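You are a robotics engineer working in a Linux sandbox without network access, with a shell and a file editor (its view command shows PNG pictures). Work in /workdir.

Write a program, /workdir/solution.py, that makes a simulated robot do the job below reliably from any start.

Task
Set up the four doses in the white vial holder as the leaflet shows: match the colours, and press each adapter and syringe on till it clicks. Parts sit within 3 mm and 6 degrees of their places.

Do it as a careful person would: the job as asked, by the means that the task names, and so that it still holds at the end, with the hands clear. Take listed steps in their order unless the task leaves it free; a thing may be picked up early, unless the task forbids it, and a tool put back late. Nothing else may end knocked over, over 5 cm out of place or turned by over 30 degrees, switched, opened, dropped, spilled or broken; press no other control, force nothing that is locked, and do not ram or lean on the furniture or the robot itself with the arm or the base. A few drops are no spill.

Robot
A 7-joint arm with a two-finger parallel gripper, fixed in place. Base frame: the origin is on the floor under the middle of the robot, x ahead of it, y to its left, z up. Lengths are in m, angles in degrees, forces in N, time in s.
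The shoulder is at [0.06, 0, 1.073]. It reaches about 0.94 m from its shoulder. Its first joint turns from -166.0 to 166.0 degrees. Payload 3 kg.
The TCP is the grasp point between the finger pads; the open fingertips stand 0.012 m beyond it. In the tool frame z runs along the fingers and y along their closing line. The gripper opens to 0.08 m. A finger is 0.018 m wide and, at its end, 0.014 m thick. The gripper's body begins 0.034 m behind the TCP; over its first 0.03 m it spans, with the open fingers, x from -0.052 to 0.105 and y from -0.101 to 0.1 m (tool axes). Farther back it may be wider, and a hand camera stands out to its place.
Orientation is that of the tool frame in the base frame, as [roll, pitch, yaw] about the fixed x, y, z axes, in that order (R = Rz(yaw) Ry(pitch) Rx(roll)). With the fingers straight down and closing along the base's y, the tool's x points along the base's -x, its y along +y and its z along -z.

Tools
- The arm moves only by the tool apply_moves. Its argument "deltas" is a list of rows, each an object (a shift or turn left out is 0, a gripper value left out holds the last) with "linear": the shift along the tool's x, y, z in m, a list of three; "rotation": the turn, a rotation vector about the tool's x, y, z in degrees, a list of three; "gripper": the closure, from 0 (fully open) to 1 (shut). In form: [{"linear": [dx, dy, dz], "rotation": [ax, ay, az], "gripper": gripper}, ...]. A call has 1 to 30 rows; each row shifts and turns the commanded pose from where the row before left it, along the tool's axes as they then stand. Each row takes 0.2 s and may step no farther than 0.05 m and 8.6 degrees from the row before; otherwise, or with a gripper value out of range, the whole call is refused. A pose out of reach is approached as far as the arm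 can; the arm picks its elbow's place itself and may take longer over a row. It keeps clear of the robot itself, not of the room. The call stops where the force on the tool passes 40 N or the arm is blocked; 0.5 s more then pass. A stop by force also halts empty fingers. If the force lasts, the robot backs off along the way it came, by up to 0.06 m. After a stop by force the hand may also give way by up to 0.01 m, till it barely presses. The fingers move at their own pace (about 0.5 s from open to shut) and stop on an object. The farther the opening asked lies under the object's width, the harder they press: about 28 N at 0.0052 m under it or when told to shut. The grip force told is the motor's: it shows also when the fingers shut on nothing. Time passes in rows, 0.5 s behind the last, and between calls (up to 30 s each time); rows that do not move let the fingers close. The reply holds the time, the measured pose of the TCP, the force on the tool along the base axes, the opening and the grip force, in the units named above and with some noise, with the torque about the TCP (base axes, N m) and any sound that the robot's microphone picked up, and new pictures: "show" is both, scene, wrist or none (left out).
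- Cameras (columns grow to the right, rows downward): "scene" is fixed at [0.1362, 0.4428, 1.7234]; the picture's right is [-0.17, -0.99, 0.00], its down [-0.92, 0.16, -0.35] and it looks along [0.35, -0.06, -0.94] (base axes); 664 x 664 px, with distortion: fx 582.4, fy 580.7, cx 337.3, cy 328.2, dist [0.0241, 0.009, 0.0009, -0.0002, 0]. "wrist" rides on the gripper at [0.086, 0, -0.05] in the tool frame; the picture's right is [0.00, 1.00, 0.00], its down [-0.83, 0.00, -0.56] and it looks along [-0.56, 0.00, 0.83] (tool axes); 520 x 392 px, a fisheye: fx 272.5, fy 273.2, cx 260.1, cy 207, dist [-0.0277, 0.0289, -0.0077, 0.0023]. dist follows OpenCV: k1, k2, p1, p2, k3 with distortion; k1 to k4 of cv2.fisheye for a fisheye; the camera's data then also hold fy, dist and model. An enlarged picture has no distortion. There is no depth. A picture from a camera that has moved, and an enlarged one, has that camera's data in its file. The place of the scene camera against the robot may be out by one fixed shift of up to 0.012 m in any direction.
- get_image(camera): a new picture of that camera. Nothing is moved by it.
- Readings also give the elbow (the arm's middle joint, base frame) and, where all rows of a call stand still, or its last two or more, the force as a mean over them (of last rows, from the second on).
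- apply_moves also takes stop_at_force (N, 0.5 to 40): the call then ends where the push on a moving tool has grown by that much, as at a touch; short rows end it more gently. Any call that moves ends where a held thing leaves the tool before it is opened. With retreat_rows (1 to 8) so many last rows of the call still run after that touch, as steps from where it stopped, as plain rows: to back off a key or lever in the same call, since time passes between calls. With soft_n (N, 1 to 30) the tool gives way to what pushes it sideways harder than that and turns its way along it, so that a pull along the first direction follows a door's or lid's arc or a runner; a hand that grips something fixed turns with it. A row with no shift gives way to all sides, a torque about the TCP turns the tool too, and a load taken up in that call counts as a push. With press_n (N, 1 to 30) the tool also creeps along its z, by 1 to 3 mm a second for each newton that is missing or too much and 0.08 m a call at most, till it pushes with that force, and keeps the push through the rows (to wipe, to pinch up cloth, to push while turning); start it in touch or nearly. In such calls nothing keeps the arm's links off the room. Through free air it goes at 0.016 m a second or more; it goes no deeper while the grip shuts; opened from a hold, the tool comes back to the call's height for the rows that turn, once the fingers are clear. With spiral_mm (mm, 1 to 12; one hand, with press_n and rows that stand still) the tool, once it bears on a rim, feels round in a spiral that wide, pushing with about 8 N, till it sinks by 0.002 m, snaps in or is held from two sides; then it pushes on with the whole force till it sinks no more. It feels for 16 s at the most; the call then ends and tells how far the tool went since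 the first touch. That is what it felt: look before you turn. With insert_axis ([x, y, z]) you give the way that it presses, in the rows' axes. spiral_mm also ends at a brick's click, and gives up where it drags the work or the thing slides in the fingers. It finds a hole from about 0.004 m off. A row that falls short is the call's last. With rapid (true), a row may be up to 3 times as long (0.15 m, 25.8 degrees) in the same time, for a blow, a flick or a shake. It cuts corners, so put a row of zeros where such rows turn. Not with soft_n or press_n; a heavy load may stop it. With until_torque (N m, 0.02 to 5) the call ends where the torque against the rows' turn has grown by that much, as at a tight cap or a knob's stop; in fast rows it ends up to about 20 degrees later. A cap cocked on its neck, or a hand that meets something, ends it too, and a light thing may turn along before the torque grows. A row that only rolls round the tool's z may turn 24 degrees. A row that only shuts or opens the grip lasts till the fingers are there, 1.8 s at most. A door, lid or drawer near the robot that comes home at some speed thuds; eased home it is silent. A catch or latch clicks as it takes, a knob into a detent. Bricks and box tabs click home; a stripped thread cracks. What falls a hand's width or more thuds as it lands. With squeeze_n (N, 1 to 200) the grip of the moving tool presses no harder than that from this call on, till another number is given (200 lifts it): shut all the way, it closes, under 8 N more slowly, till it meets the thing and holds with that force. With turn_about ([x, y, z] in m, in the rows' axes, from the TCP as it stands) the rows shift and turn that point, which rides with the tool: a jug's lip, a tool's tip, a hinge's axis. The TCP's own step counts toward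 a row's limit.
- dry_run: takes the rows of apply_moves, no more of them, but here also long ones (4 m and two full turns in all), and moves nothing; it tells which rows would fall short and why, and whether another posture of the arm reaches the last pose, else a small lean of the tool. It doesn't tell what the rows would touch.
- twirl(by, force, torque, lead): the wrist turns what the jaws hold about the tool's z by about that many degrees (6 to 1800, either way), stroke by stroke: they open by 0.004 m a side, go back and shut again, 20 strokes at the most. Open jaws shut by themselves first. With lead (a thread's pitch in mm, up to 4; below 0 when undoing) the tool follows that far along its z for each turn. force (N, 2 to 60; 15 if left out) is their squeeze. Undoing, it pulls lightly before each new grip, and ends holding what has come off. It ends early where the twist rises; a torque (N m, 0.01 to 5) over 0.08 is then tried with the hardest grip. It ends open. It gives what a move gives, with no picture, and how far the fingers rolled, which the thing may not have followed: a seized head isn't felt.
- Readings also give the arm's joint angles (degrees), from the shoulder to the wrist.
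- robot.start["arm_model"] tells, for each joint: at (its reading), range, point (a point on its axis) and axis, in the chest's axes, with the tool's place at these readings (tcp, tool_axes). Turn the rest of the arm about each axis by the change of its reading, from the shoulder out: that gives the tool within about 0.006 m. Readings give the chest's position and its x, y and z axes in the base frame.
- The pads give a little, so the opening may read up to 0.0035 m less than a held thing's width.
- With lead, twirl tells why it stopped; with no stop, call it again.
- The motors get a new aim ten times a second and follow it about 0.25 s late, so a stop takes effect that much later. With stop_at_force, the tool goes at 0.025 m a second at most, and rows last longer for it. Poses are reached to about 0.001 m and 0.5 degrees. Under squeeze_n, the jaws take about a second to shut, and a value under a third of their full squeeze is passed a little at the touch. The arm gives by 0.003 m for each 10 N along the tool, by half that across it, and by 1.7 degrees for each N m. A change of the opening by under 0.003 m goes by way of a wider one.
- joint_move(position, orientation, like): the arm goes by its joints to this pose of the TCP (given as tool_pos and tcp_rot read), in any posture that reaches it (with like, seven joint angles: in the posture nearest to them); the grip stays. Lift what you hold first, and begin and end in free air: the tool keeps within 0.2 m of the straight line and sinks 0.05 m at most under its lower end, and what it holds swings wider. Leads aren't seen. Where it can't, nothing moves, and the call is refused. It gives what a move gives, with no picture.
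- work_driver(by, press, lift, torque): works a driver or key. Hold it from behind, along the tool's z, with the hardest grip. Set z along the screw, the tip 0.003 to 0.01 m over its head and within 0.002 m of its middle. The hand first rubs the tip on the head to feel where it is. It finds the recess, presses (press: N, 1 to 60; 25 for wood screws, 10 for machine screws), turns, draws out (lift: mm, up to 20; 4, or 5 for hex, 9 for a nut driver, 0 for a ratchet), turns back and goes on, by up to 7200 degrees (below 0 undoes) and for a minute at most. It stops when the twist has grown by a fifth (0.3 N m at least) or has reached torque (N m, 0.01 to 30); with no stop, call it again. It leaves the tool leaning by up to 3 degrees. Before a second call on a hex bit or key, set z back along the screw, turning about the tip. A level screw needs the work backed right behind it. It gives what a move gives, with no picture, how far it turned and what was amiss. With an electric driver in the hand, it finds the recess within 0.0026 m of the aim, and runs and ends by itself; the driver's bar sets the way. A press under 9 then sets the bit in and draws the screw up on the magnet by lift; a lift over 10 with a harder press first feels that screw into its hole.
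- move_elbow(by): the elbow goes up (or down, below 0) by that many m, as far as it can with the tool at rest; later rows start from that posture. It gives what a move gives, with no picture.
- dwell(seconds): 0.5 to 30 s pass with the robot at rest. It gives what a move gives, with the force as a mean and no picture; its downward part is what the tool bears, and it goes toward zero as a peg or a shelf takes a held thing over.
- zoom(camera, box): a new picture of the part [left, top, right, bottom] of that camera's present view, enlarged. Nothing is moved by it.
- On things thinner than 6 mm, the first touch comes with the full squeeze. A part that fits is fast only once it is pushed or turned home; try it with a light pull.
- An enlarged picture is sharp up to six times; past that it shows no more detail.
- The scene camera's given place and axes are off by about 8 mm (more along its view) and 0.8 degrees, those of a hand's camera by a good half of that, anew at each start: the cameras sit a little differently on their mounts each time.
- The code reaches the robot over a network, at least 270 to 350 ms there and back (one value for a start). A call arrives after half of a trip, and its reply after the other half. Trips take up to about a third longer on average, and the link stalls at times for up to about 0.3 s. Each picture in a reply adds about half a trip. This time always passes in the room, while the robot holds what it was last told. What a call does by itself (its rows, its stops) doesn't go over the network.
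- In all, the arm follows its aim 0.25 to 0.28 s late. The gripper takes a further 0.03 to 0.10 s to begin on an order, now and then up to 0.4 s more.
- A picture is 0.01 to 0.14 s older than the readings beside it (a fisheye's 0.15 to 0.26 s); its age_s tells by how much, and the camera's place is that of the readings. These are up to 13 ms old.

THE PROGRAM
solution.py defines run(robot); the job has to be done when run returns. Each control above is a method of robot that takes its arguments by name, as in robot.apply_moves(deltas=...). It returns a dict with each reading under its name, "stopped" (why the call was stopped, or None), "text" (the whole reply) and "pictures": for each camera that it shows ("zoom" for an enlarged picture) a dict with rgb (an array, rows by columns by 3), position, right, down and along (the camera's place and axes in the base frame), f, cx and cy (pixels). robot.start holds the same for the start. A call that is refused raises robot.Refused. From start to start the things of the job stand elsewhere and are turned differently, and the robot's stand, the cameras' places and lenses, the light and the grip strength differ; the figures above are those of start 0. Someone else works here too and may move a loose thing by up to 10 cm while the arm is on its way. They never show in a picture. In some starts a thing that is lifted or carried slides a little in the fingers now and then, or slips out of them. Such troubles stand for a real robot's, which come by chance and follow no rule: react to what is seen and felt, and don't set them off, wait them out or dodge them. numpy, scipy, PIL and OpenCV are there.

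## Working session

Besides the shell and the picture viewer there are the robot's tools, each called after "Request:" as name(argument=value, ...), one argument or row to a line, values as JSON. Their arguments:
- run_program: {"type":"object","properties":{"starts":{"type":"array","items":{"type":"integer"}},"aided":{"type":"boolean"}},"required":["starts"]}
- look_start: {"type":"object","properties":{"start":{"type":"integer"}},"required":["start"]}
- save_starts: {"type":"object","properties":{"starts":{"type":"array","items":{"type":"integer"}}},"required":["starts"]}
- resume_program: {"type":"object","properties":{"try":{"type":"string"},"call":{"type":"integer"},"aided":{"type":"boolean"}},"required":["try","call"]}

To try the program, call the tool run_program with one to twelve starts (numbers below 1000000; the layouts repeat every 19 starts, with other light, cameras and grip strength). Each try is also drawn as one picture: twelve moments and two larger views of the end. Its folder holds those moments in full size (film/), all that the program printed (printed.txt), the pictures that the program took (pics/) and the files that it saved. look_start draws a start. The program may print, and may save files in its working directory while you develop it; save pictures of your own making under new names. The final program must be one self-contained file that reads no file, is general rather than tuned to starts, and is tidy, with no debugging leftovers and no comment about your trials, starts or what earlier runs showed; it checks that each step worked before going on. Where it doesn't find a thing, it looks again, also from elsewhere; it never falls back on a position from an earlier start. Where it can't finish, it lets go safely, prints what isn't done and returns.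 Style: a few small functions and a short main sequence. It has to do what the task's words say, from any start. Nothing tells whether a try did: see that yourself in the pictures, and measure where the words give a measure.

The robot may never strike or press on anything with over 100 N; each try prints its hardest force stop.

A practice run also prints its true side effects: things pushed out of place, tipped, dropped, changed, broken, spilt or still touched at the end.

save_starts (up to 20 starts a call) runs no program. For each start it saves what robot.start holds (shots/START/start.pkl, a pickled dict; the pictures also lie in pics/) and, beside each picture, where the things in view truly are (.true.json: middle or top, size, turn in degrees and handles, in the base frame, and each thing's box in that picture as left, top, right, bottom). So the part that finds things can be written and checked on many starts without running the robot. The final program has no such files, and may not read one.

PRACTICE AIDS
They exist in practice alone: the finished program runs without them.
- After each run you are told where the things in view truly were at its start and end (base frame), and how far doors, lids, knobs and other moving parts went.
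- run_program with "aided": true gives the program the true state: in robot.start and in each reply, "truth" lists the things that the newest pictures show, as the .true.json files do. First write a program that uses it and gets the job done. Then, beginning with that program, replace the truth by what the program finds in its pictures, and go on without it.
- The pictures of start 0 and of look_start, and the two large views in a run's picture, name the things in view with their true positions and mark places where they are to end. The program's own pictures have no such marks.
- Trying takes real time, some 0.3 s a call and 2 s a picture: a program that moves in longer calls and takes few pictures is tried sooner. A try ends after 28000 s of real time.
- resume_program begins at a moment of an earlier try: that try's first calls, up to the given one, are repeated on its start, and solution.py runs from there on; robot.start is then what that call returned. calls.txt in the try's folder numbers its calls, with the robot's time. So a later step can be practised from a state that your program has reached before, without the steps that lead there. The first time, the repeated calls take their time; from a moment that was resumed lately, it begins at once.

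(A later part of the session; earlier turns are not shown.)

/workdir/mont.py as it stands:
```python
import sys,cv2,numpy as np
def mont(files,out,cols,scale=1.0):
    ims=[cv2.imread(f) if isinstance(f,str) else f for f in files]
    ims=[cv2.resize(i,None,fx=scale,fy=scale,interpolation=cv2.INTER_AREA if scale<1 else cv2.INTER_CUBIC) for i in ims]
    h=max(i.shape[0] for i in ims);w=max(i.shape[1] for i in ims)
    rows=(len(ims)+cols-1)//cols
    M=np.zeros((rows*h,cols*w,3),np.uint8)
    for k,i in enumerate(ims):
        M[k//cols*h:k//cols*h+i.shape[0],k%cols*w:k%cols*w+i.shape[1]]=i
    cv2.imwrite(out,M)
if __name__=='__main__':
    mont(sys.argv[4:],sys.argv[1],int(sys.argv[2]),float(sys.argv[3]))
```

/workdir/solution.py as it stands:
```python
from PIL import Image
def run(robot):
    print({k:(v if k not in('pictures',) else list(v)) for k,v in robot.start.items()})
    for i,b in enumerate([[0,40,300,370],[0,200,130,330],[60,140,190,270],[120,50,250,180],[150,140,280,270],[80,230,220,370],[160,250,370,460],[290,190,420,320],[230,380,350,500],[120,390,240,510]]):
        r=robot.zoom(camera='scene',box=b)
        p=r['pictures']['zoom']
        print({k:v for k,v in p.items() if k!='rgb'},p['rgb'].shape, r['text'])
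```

View /workdir/tmp/a.png

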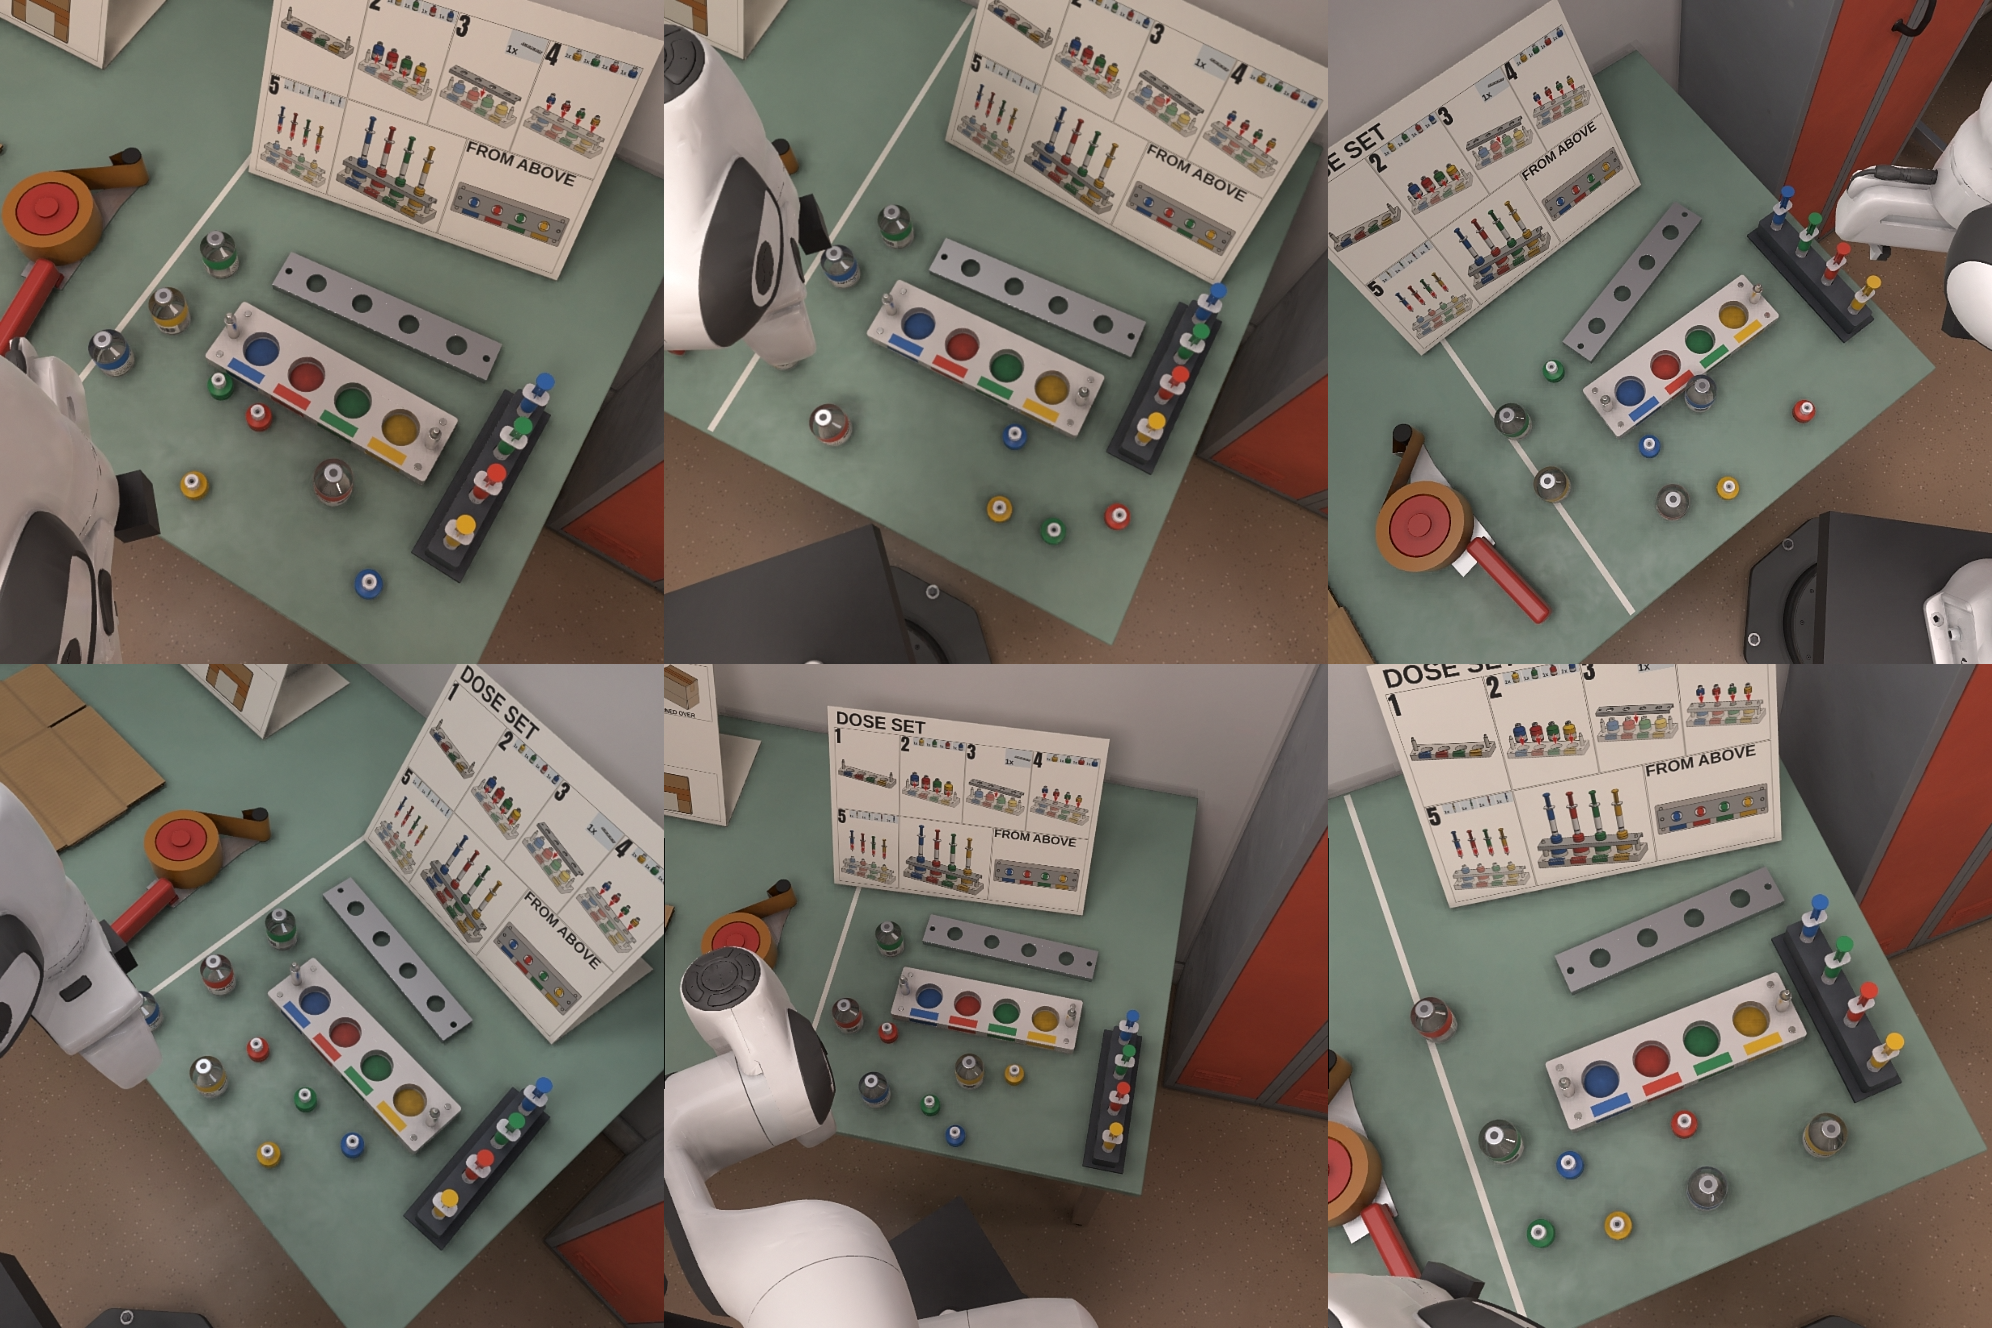

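View /workdir/tmp/b.png

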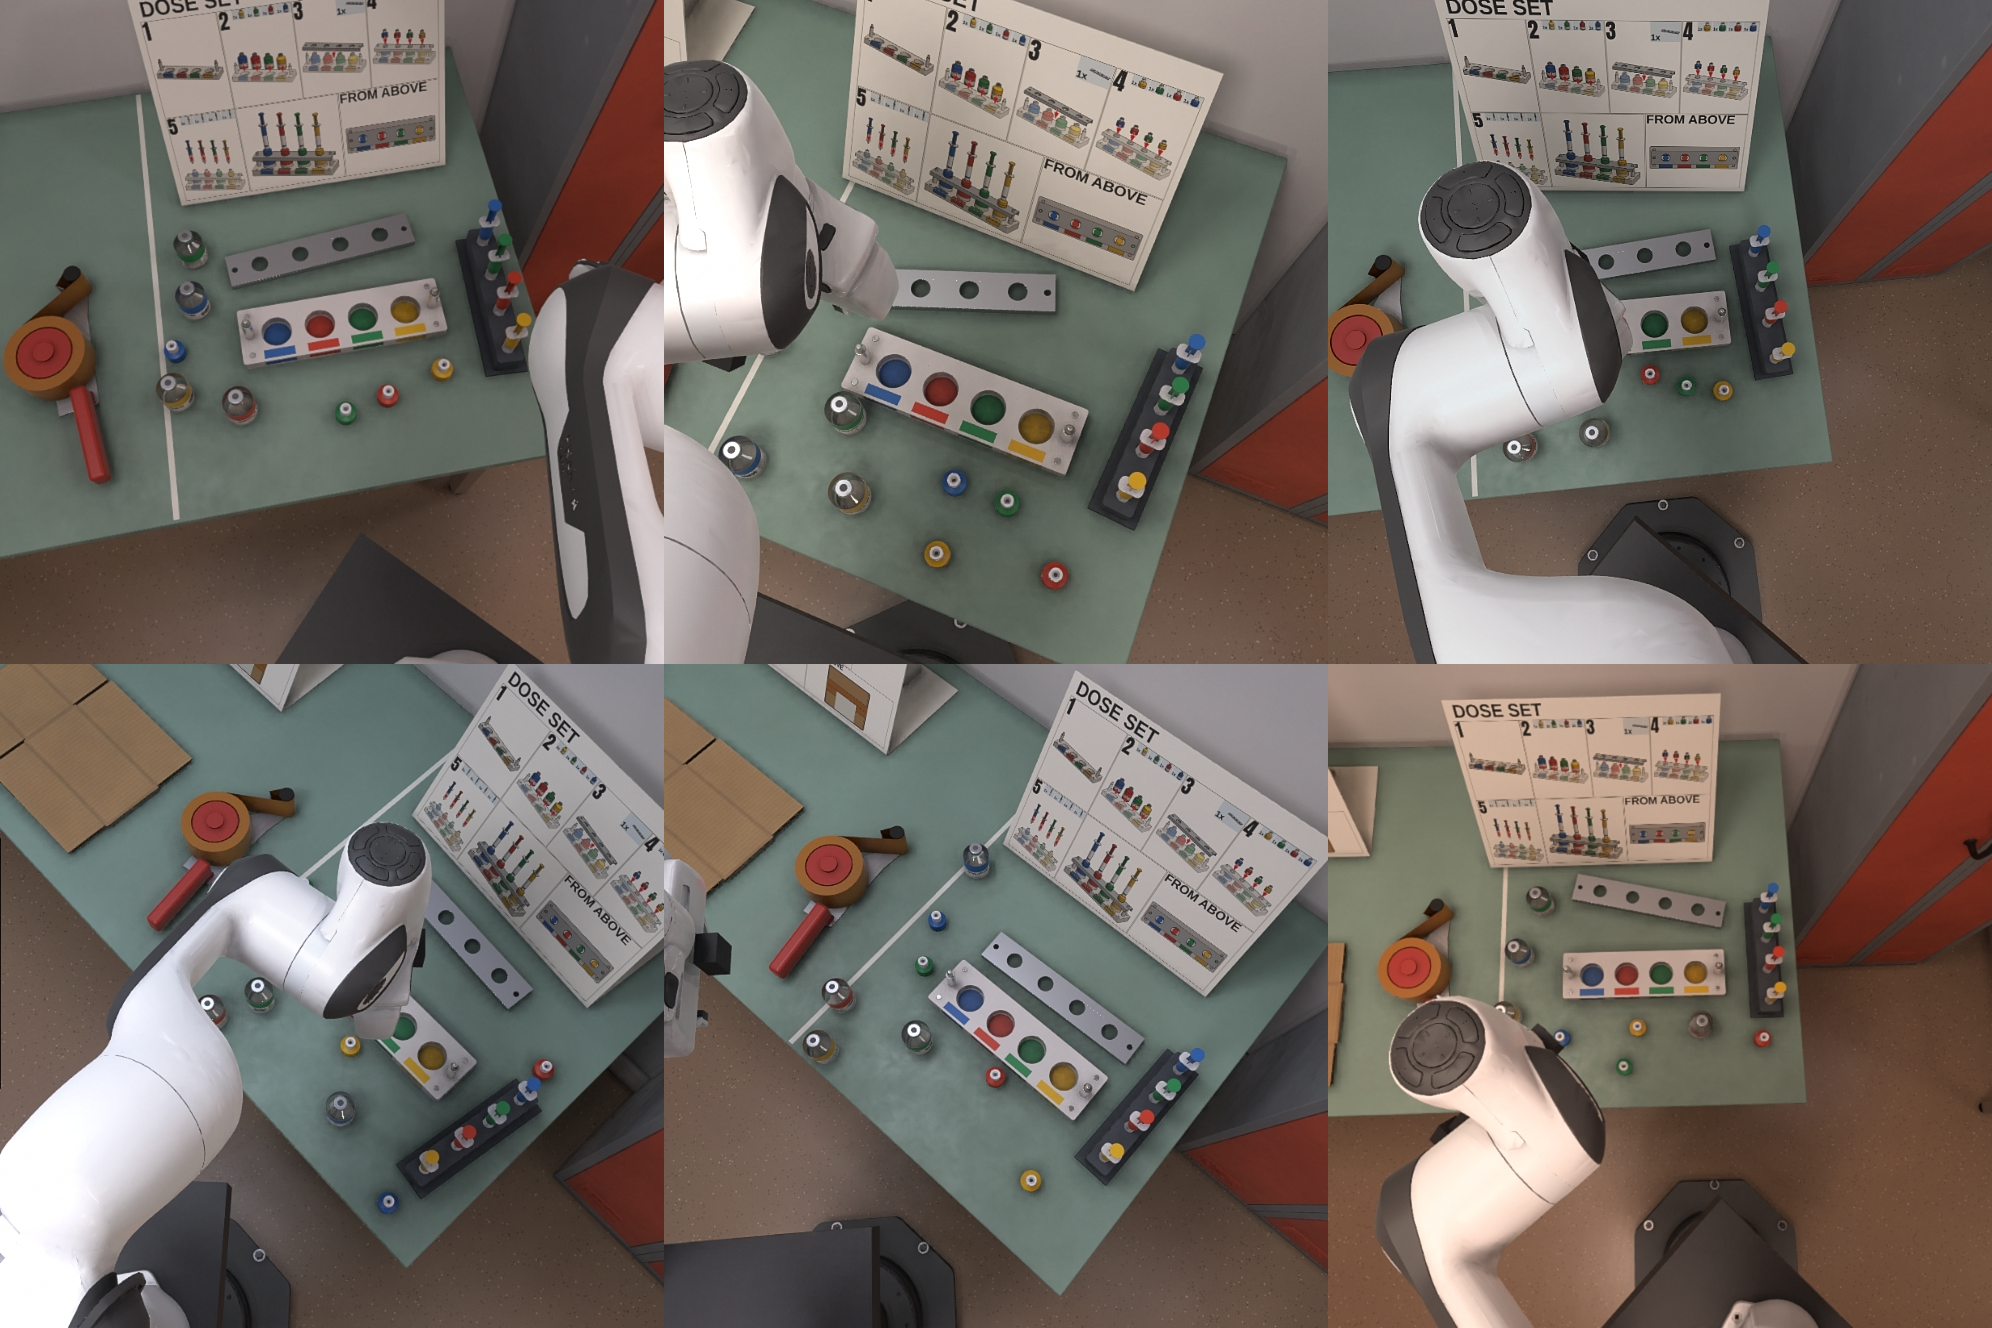

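View /workdir/tmp/c.png

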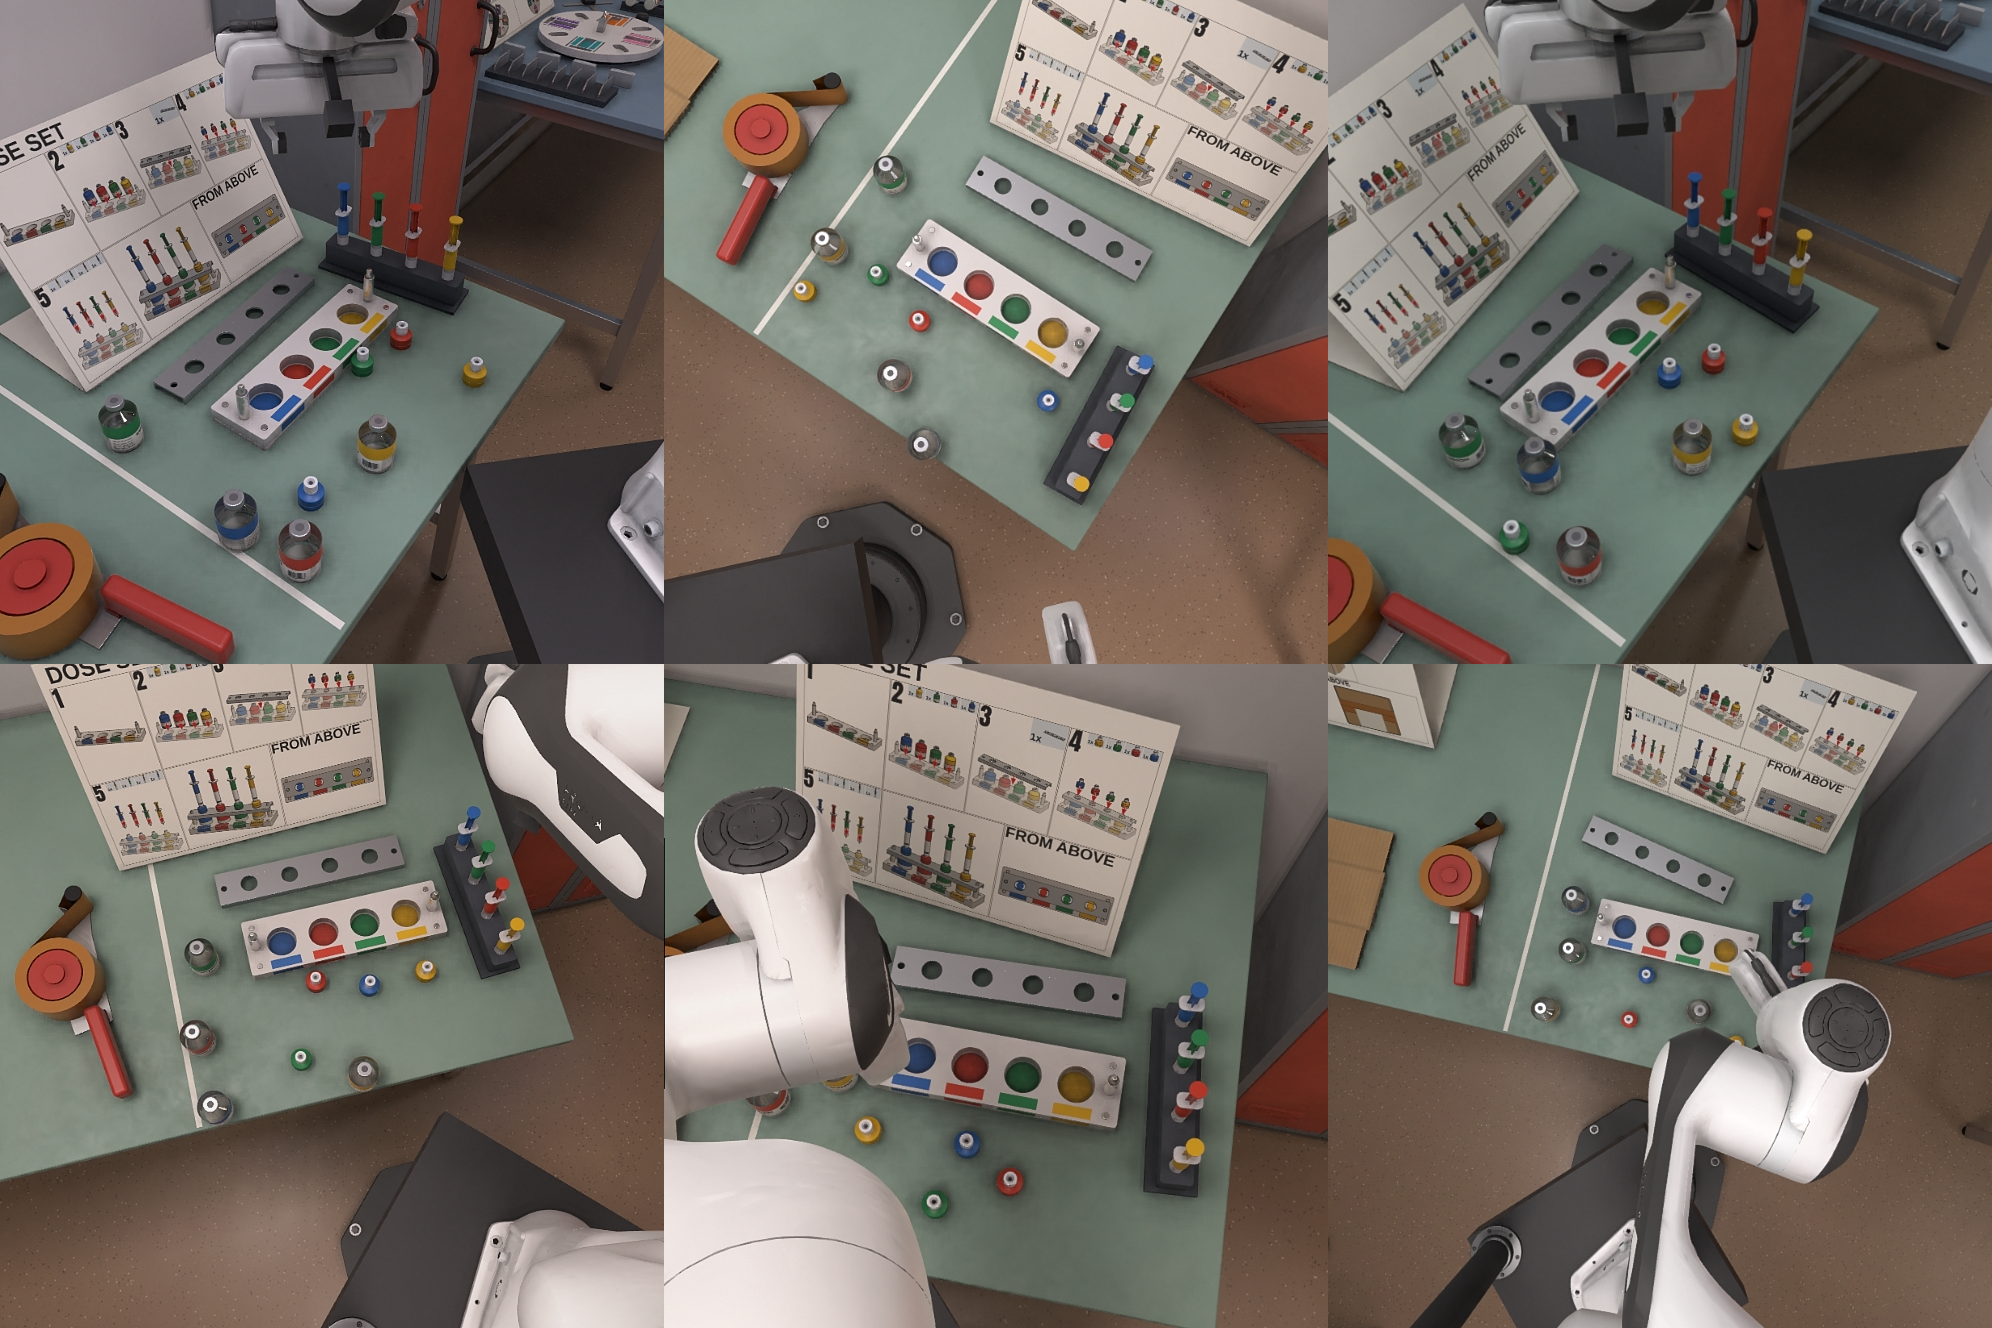

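```bash
cd /workdir; python3 - <<'E'
import pickle,json,numpy as np
names={}
for s in range(19):
    T={}
    for c in('scene','wrist'):
        for t in json.load(open(f'shots/{s}/pics/000_{c}.true.json'))['things']:
            T[t['name']]=t
    for n,t in T.items():
        names.setdefault(n,[]).append(s)
        if 'holder' in n or 'size' not in t: print(s,t)
print(names)
for s in (17,18):
    d=pickle.load(open(f'shots/{s}/start.pkl','rb'));print(d['tool_pos'],d['joint angles'])
d=pickle.load(open(f'shots/0/start.pkl','rb'))
for c in d['pictures']: print({k:v for k,v in d['pictures'][c].items() if k!='rgb'})
for s in range(19):
    d=pickle.load(open(f'shots/{s}/start.pkl','rb'));p=d['pictures']['wrist'];print(s,p['position']-np.array(d['tool_pos']),p['along'],p['right'],p['f'],p['fy'],p['cx'],p['cy'],p['dist'],p['rgb'].shape,d['pictures']['scene']['rgb'].shape,d['pictures']['scene'].get('dist'))
E
python3 mont.py tmp/a.png 4 1 shots/{1,2,3,4,5,6,7,8,9,10,13,16}/pics/000_wrist.png
```

```text
16 {'name': 'left spill locker door', 'centre': [0.807, 0.262, 0.925], 'handles': [[0.817, 0.184, 0.905]], 'moves': 'turns', 'axis': [0.0, 0.0, -1.0], 'pivot': [0.735, 0.322, 0.925], 'now': 0.0, 'shut_open': [0.0, 105.0], 'box': [180, 150, 282, 421]}
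{'neck plate': [0, 1, 2, 3, 4, 5, 6, 7, 8, 9, 10, 11, 12, 13, 14, 15, 16, 17, 18], 'blue band vial': [0, 1, 2, 3, 4, 5, 6, 7, 8, 9, 10, 11, 12, 13, 14, 15, 16, 17, 18], 'red band vial': [0, 1, 2, 3, 4, 5, 6, 7, 8, 9, 10, 11, 12, 13, 14, 15, 16, 17, 18], 'green band vial': [0, 1, 2, 3, 4, 5, 6, 7, 8, 9, 10, 11, 12, 13, 14, 15, 16, 17, 18], 'yellow band vial': [0, 1, 2, 3, 4, 5, 6, 7, 8, 9, 10, 11, 12, 13, 14, 15, 16, 17, 18], 'blue vial adapter': [0, 1, 2, 3, 4, 5, 6, 7, 8, 9, 10, 11, 12, 13, 14, 15, 16, 17, 18], 'blue band syringe': [0, 1, 2, 3, 4, 5, 6, 7, 8, 9, 10, 11, 12, 13, 14, 15, 16, 17, 18], 'red vial adapter': [0, 1, 2, 3, 4, 5, 6, 7, 8, 9, 10, 11, 12, 13, 14, 15, 16, 17, 18], 'red band syringe': [0, 1, 2, 3, 4, 5, 6, 7, 8, 9, 10, 11, 12, 13, 14, 15, 16, 17, 18], 'green vial adapter': [0, 1, 2, 3, 4, 5, 6, 7, 8, 9, 10, 11, 12, 13, 14, 15, 16, 17, 18], 'green band syringe': [0, 1, 2, 3, 4, 5, 6, 7, 8, 9, 10, 11, 12, 13, 14, 15, 16, 17, 18], 'yellow vial adapter': [0, 1, 2, 3, 4, 5, 6, 7, 8, 9, 10, 11, 12, 13, 14, 15, 16, 17, 18], 'yellow band syringe': [0, 1, 2, 3, 4, 5, 6, 7, 8, 9, 10, 11, 12, 13, 14, 15, 16, 17, 18], 'red tape gun': [2, 5, 6, 8, 9, 11, 17], 'syringe stand': [3, 7, 9, 10, 13, 14, 15, 16, 17, 18], 'dose leaflet': [8, 9, 10, 13, 15, 17], 'left spill locker door': [16]}
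[0.2312, 0.4355, 1.0146] [68.0, -9.5, 0.5, 138.4, 0.1, 51.1, 68.5]
[0.4072, 0.264, 1.0305] [37.1, -16.4, 0.1, 142.8, 0.0, 53.6, 37.2]
{'position': array([0.1362, 0.4428, 1.7234]), 'right': array([-0.1661, -0.9861,  0.    ]), 'down': array([-0.9233,  0.1556, -0.3511]), 'along': array([ 0.3462, -0.0583, -0.9363]), 'f': 582.4, 'cx': 337.3, 'cy': 328.2, 'fy': 580.7, 'dist': array([ 0.0241,  0.009 ,  0.0009, -0.0002,  0.    ]), 'model': 'radial', 'age_s': 0.026}
{'position': array([0.0528, 0.3798, 1.1086]), 'right': array([-5.0e-04,  1.0e+00, -1.2e-03]), 'down': array([0.8275, 0.0011, 0.5614]), 'along': array([ 5.614e-01, -7.000e-04, -8.275e-01]), 'f': 272.5, 'cx': 260.1, 'cy': 207.0, 'fy': 273.2, 'dist': array([-0.0277,  0.0289, -0.0077,  0.0023]), 'model': 'fisheye', 'age_s': 0.193}
0 [-0.0862  0.0005  0.0498] [ 5.614e-01 -7.000e-04 -8.275e-01] [-5.0e-04  1.0e+00 -1.2e-03] 272.5 273.2 260.1 207.0 [-0.0277  0.0289 -0.0077  0.0023] (392, 520, 3) (664, 664, 3) [ 0.0241  0.009   0.0009 -0.0002  0.    ]
1 [-0.0866 -0.0003  0.0503] [ 5.622e-01 -1.000e-04 -8.271e-01] [-1.e-04  1.e+00 -1.e-04] 272.5 273.2 260.1 207.0 [-0.0277  0.0289 -0.0077  0.0023] (392, 520, 3) (664, 664, 3) [ 0.0241  0.009   0.0009 -0.0002  0.    ]
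2 [-0.0859 -0.0007  0.0501] [ 0.5622 -0.0016 -0.8269] [ 1.0e-04  1.0e+00 -1.7e-03] 272.5 273.2 260.1 207.0 [-0.0277  0.0289 -0.0077  0.0023] (392, 520, 3) (664, 664, 3) [ 0.0241  0.009   0.0009 -0.0002  0.    ]
3 [-8.68e-02  1.00e-04  5.02e-02] [ 5.620e-01 -6.000e-04 -8.271e-01] [ 1.e-04  1.e+00 -7.e-04] 272.5 273.2 260.1 207.0 [-0.0277  0.0289 -0.0077  0.0023] (392, 520, 3) (664, 664, 3) [ 0.0241  0.009   0.0009 -0.0002  0.    ]
4 [-8.58e-02 -1.00e-04  5.00e-02] [ 0.5615  0.0009 -0.8274] [-3.e-04  1.e+00  9.e-04] 272.5 273.2 260.1 207.0 [-0.0277  0.0289 -0.0077  0.0023] (392, 520, 3) (664, 664, 3) [ 0.0241  0.009   0.0009 -0.0002  0.    ]
5 [-0.0857 -0.0002  0.0502] [ 0.5623  0.0011 -0.8269] [1.0e-04 1.0e+00 1.3e-03] 272.5 273.2 260.1 207.0 [-0.0277  0.0289 -0.0077  0.0023] (392, 520, 3) (664, 664, 3) [ 0.0241  0.009   0.0009 -0.0002  0.    ]
6 [-0.0866  0.0003  0.0501] [ 0.5626  0.     -0.8267] [-5.e-04  1.e+00 -4.e-04] 272.5 273.2 260.1 207.0 [-0.0277  0.0289 -0.0077  0.0023] (392, 520, 3) (664, 664, 3) [ 0.0241  0.009   0.0009 -0.0002  0.    ]
7 [-0.0864  0.0004  0.0503] [ 5.609e-01  1.000e-04 -8.279e-01] [0.0013 1.     0.001 ] 272.5 273.2 260.1 207.0 [-0.0277  0.0289 -0.0077  0.0023] (392, 520, 3) (664, 664, 3) [ 0.0241  0.009   0.0009 -0.0002  0.    ]
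8 [-0.0865  0.0005  0.05  ] [ 5.610e-01  3.000e-04 -8.278e-01] [-5.e-04  1.e+00  0.e+00] 272.5 273.2 260.1 207.0 [-0.0277  0.0289 -0.0077  0.0023] (392, 520, 3) (664, 664, 3) [ 0.0241  0.009   0.0009 -0.0002  0.    ]
9 [-0.0865 -0.0003  0.0501] [ 5.620e-01 -6.000e-04 -8.272e-01] [ 2.e-04  1.e+00 -5.e-04] 272.5 273.2 260.1 207.0 [-0.0277  0.0289 -0.0077  0.0023] (392, 520, 3) (664, 664, 3) [ 0.0241  0.009   0.0009 -0.0002  0.    ]
10 [-0.0864  0.0009  0.0498] [ 5.626e-01  6.000e-04 -8.268e-01] [-9.e-04  1.e+00 -0.e+00] 272.5 273.2 260.1 207.0 [-0.0277  0.0289 -0.0077  0.0023] (392, 520, 3) (664, 664, 3) [ 0.0241  0.009   0.0009 -0.0002  0.    ]
11 [-8.69e-02 -1.00e-04  4.99e-02] [ 0.561   0.001  -0.8279] [-2.3e-03  1.0e+00 -3.0e-04] 272.5 273.2 260.1 207.0 [-0.0277  0.0289 -0.0077  0.0023] (392, 520, 3) (664, 664, 3) [ 0.0241  0.009   0.0009 -0.0002  0.    ]
12 [-8.68e-02  1.00e-04  4.98e-02] [ 0.5617  0.0009 -0.8274] [4.0e-04 1.0e+00 1.4e-03] 272.5 273.2 260.1 207.0 [-0.0277  0.0289 -0.0077  0.0023] (392, 520, 3) (664, 664, 3) [ 0.0241  0.009   0.0009 -0.0002  0.    ]
13 [-0.0862 -0.0005  0.0501] [ 0.5627 -0.0018 -0.8267] [ 3.e-04  1.e+00 -2.e-03] 272.5 273.2 260.1 207.0 [-0.0277  0.0289 -0.0077  0.0023] (392, 520, 3) (664, 664, 3) [ 0.0241  0.009   0.0009 -0.0002  0.    ]
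14 [-0.0859 -0.0005  0.0501] [ 0.5623 -0.0014 -0.8269] [ 7.0e-04  1.0e+00 -1.2e-03] 272.5 273.2 260.1 207.0 [-0.0277  0.0289 -0.0077  0.0023] (392, 520, 3) (664, 664, 3) [ 0.0241  0.009   0.0009 -0.0002  0.    ]
15 [-8.67e-02 -1.00e-04  5.03e-02] [ 5.631e-01 -3.000e-04 -8.264e-01] [1.6e-03 1.0e+00 7.0e-04] 272.5 273.2 260.1 207.0 [-0.0277  0.0289 -0.0077  0.0023] (392, 520, 3) (664, 664, 3) [ 0.0241  0.009   0.0009 -0.0002  0.    ]
16 [-0.0867  0.0004  0.0504] [ 5.615e-01  2.000e-04 -8.274e-01] [-8.e-04  1.e+00 -3.e-04] 272.5 273.2 260.1 207.0 [-0.0277  0.0289 -0.0077  0.0023] (392, 520, 3) (664, 664, 3) [ 0.0241  0.009   0.0009 -0.0002  0.    ]
17 [-0.0864 -0.0003  0.05  ] [ 5.621e-01 -5.000e-04 -8.270e-01] [-4.e-04  1.e+00 -8.e-04] 272.5 273.2 260.1 207.0 [-0.0277  0.0289 -0.0077  0.0023] (392, 520, 3) (664, 664, 3) [ 0.0241  0.009   0.0009 -0.0002  0.    ]
18 [-0.0858 -0.0006  0.0503] [ 5.624e-01 -2.000e-04 -8.269e-01] [-0.0011  1.     -0.0011] 272.5 273.2 260.1 207.0 [-0.0277  0.0289 -0.0077  0.0023] (392, 520, 3) (664, 664, 3) [ 0.0241  0.009   0.0009 -0.0002  0.    ]
```

View /workdir/tmp/a.png

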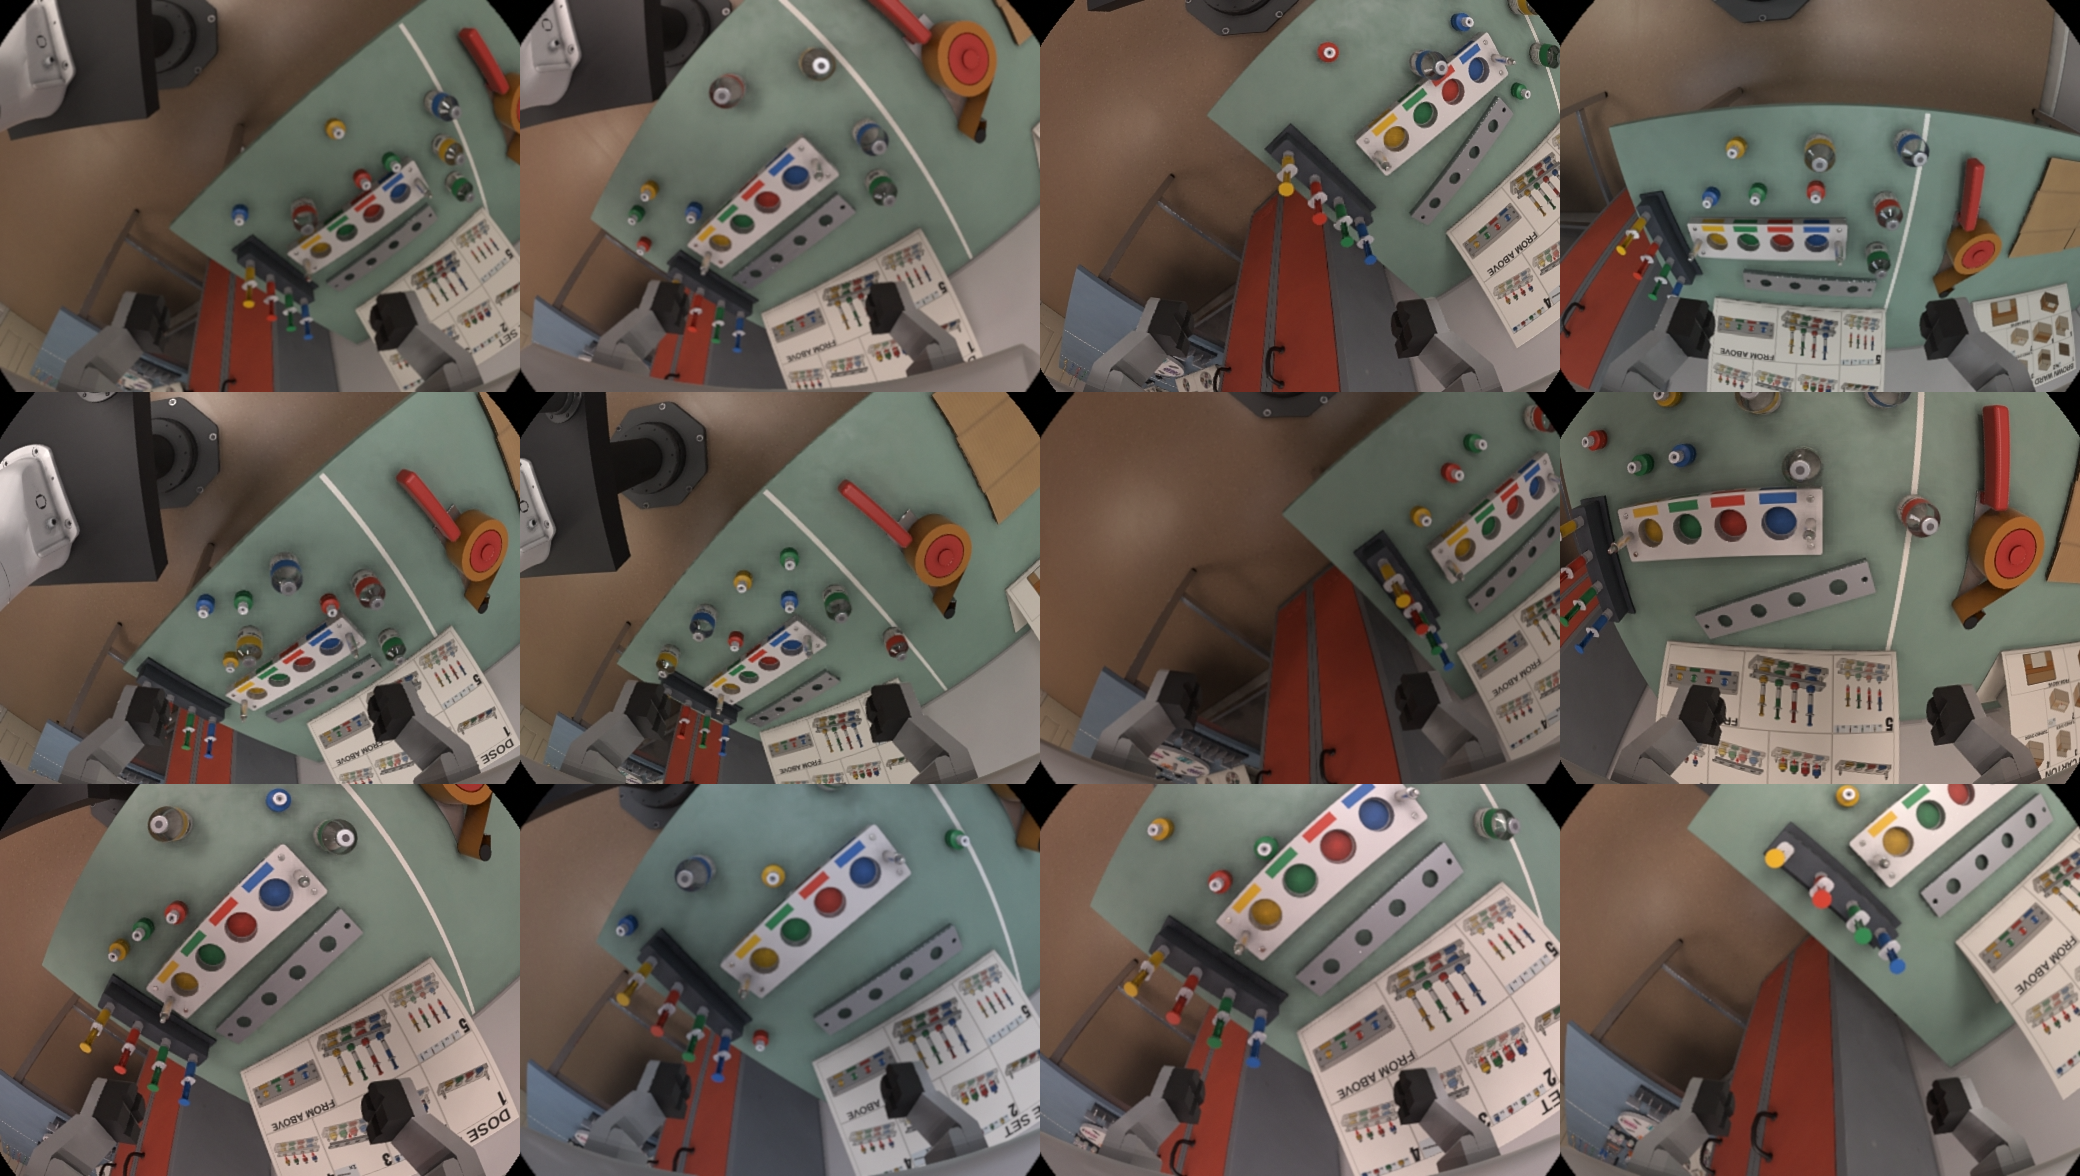

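```bash
cd /workdir; cat > base.py <<'E'
import numpy as np, pickle
from scipy.spatial.transform import Rotation as Rot
def down(yaw,lean=0):
    a=np.radians(yaw)
    R=np.array([[np.cos(a),np.sin(a),0],[np.sin(a),-np.cos(a),0],[0,0,-1.]])
    return R@Rot.from_euler('y',lean,degrees=True).as_matrix()
class Arm:
    def __init__(s,robot):
        s.robot=robot; s.r=robot.start; s.log=[]
    @property
    def p(s): return np.array(s.r['tool_pos'])
    @property
    def R(s): return Rot.from_euler('xyz',s.r['tcp_rot'],degrees=True).as_matrix()
    def rows(s,p,R,step=0.04,turn=8.0):
        p0,R0=s.p,s.R
        rv=Rot.from_matrix(R0.T@R).as_rotvec()
        d=np.array(p)-p0
        n=int(max(1,np.ceil(np.linalg.norm(d)/step),np.ceil(np.degrees(np.linalg.norm(rv))/turn)))
        out=[];Rc=R0
        for i in range(n):
            out.append({'linear':(Rc.T@d/n).tolist(),'rotation':np.degrees(rv/n).tolist()})
            Rc=Rc@Rot.from_rotvec(rv/n).as_matrix()
        return out
    def go(s,p,R=None,step=0.04,grip=None,**kw):
        R=s.R if R is None else R
        rows=s.rows(p,R,step)
        if grip is not None: rows[0]['gripper']=grip
        s.do(rows,**kw)
        print('go',np.round(p,4),'err',np.round((s.p-p)*1000,1),np.round(np.degrees(Rot.from_matrix(s.R@R.T).as_rotvec()),2),'t',s.r['time'],'F',s.r['force'],'w',s.r['grip_width'],'q',s.r['joint angles'],s.r['stopped'])
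        return s.r
    def do(s,rows,**kw):
        s.r=s.robot.apply_moves(deltas=rows,**kw)
        return s.r
    def shot(s,cam='wrist',box=None):
        r=s.robot.get_image(camera=cam) if box is None else s.robot.zoom(camera=cam,box=box)
        pic=r['pictures'][cam if box is None else 'zoom']
        s.log.append(dict(pic=pic,p=s.p,R=s.R,r={k:v for k,v in r.items() if k!='pictures'}))
        return pic
    def save(s): pickle.dump(s.log,open('log.pkl','wb'))
E
cat base.py > solution.py; cat >> solution.py <<'E'
def run(robot):
    A=Arm(robot)
    A.shot('scene',[180,160,260,240])
    H=np.array([0.457,0.498,0.76])
    for yaw,h,lean in [(225,0.95,0),(225,0.88,0),(180,0.90,0),(135,0.92,0),(270,0.92,0),(315,0.94,0)]:
        A.go([A.p[0],A.p[1],max(A.p[2],0.95)])
        A.go([H[0],H[1],0.96],down(yaw))
        A.go([H[0],H[1],h],down(yaw))
        A.shot()
        print(A.log[-1]['r'])
        print(A.R.T@(A.log[-1]['pic']['position']-A.p))
        A.do([{}])
        print(A.r['text'])
        z=A.shot('wrist',[110,40,410,340])
        print({k:v for k,v in z.items() if k!='rgb'},z['rgb'].shape,A.log[-1]['r'])
    A.save()
E
```

```text
(no output)
```

Request:
run_program(
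  starts=[0],
  aided=true,
)

```text
start 0: the program ran to its end; ended at 44 s after 37 calls; force stops 0; side effects: none; picture: runs/003_start0/film.png
truly, at the start (base frame, m): neck plate middle [0.534, 0.578, 0.746], turned -44.0 degrees; blue band vial middle [0.343, 0.455, 0.775], turned -144.0 degrees; red band vial middle [0.198, 0.53, 0.775], turned -67.0 degrees; green band vial middle [0.389, 0.726, 0.775], turned -62.0 degrees; yellow band vial middle [0.278, 0.63, 0.775], turned -23.0 degrees; blue vial adapter middle [0.355, 0.345, 0.757], turned -53.0 degrees; blue band syringe middle [0.682, 0.402, 0.811], turned -51.0 degrees; red vial adapter middle [0.306, 0.529, 0.757], turned 39.0 degrees; red band syringe middle [0.597, 0.332, 0.811], turned -51.0 degrees; green vial adapter middle [0.43, 0.264, 0.757], turned 114.0 degrees; green band syringe middle [0.64, 0.367, 0.811], turned -51.0 degrees; yellow vial adapter middle [0.502, 0.145, 0.757], turned 25.0 degrees; yellow band syringe middle [0.551, 0.297, 0.811], turned -51.0 degrees
truly, at the end (base frame, m): neck plate middle [0.534, 0.578, 0.746], turned -44.0 degrees; blue band vial middle [0.343, 0.455, 0.775], turned -144.0 degrees; red band vial middle [0.198, 0.53, 0.775], turned -67.0 degrees; green band vial middle [0.389, 0.726, 0.775], turned -62.0 degrees; yellow band vial middle [0.278, 0.63, 0.775], turned -23.0 degrees; blue vial adapter middle [0.355, 0.345, 0.757], turned -53.0 degrees; blue band syringe middle [0.682, 0.402, 0.811], turned -51.0 degrees; red vial adapter middle [0.306, 0.529, 0.757], turned 39.0 degrees; red band syringe middle [0.597, 0.332, 0.811], turned -51.0 degrees; green vial adapter middle [0.43, 0.264, 0.757], turned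 114.0 degrees; green band syringe middle [0.64, 0.367, 0.811], turned -51.0 degrees; yellow band syringe middle [0.551, 0.297, 0.811], turned -51.0 degrees; syringe stand middle [0.617, 0.349, 0.76], turned -51.0 degrees; dose leaflet middle [0.704, 0.672, 0.873], turned -39.0 degrees; red tape gun middle [0.168, 0.732, 0.769], turned 55.0 degrees
ext': '1.31 times; it has an f, cx and cy of its own', '1.31 times; it has an f, cx and cy of its own': '', 'truth': [{'name': 'neck plate', 'centre': [0.534, 0.578, 0.746], 'size': [0.282, 0.051, 0.013], 'yaw': -44.0, 'tilt': 0, 'foot_top_z': [0.74, 0.753]}, {'name': 'blue band vial', 'centre': [0.343, 0.455, 0.775], 'size': [0.042, 0.042, 0.069], 'yaw': -144.0, 'tilt': 0, 'foot_top_z': [0.74, 0.809]}, {'name': 'red band vial', 'centre': [0.198, 0.53, 0.775], 'size': [0.042, 0.042, 0.069], 'yaw': -67.0, 'tilt': 0, 'foot_top_z': [0.74, 0.809]}, {'name': 'green band vial', 'centre': [0.389, 0.726, 0.775], 'size': [0.042, 0.042, 0.069], 'yaw': -62.0, 'tilt': 0, 'foot_top_z': [0.74, 0.809]}, {'name': 'yellow band vial', 'centre': [0.278, 0.63, 0.775], 'size': [0.042, 0.042, 0.069], 'yaw': -23.0, 'tilt': 0, 'foot_top_z': [0.74, 0.809]}, {'name': 'blue vial adapter', 'centre': [0.355, 0.345, 0.757], 'size': [0.029, 0.029, 0.034], 'yaw': -53.0, 'tilt': 0, 'foot_top_z': [0.74, 0.774]}, {'name': 'blue band syringe', 'centre': [0.682, 0.402, 0.811], 'size': [0.028, 0.018, 0.13], 'yaw': -51.0, 'tilt': 0, 'foot_top_z': [0.746, 0.875]}, {'name': 'red vial adapter', 'centre': [0.306, 0.529, 0.757], 'size': [0.029, 0.029, 0.034], 'yaw': 39.0, 'tilt': 0, 'foot_top_z': [0.74, 0.774]}, {'name': 'red band syringe', 'centre': [0.597, 0.332, 0.811], 'size': [0.028, 0.018, 0.13], 'yaw': -51.0, 'tilt': 1, 'foot_top_z': [0.746, 0.876]}, {'name': 'green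 vial adapter', 'centre': [0.43, 0.264, 0.757], 'size': [0.029, 0.029, 0.034], 'yaw': 114.0, 'tilt': 0, 'foot_top_z': [0.74, 0.774]}, {'name': 'green band syringe', 'centre': [0.64, 0.367, 0.811], 'size': [0.028, 0.018, 0.13], 'yaw': -51.0, 'tilt': 1, 'foot_top_z': [0.746, 0.876]}, {'name': 'yellow vial adapter', 'centre': [0.502, 0.145, 0.757], 'size': [0.029, 0.029, 0.034], 'yaw': 25.0, 'tilt': 0, 'foot_top_z': [0.74, 0.774]}, {'name': 'yellow band syringe', 'centre': [0.551, 0.297, 0.811], 'size': [0.028, 0.018, 0.13], 'yaw': -51.0, 'tilt': 0, 'foot_top_z': [0.746, 0.876]}, {'name': 'syringe stand', 'centre': [0.617, 0.349, 0.76], 'size': [0.06, 0.22, 0.04], 'yaw': -51.0, 'tilt': 0, 'foot_top_z': [0.74, 0.78]}, {'name': 'dose leaflet', 'centre': [0.704, 0.672, 0.873], 'size': [0.42, 0.193, 0.265], 'yaw': -39.0, 'tilt': 0, 'foot_top_z': [0.74, 1.005]}, {'name': 'red tape gun', 'centre': [0.168, 0.732, 0.769], 'size': [0.307, 0.125, 0.058], 'yaw': 55.0, 'tilt': 0, 'foot_top_z': [0.74, 0.798], 'handles': [[0.128, 0.645, 0.769]]}]}
```

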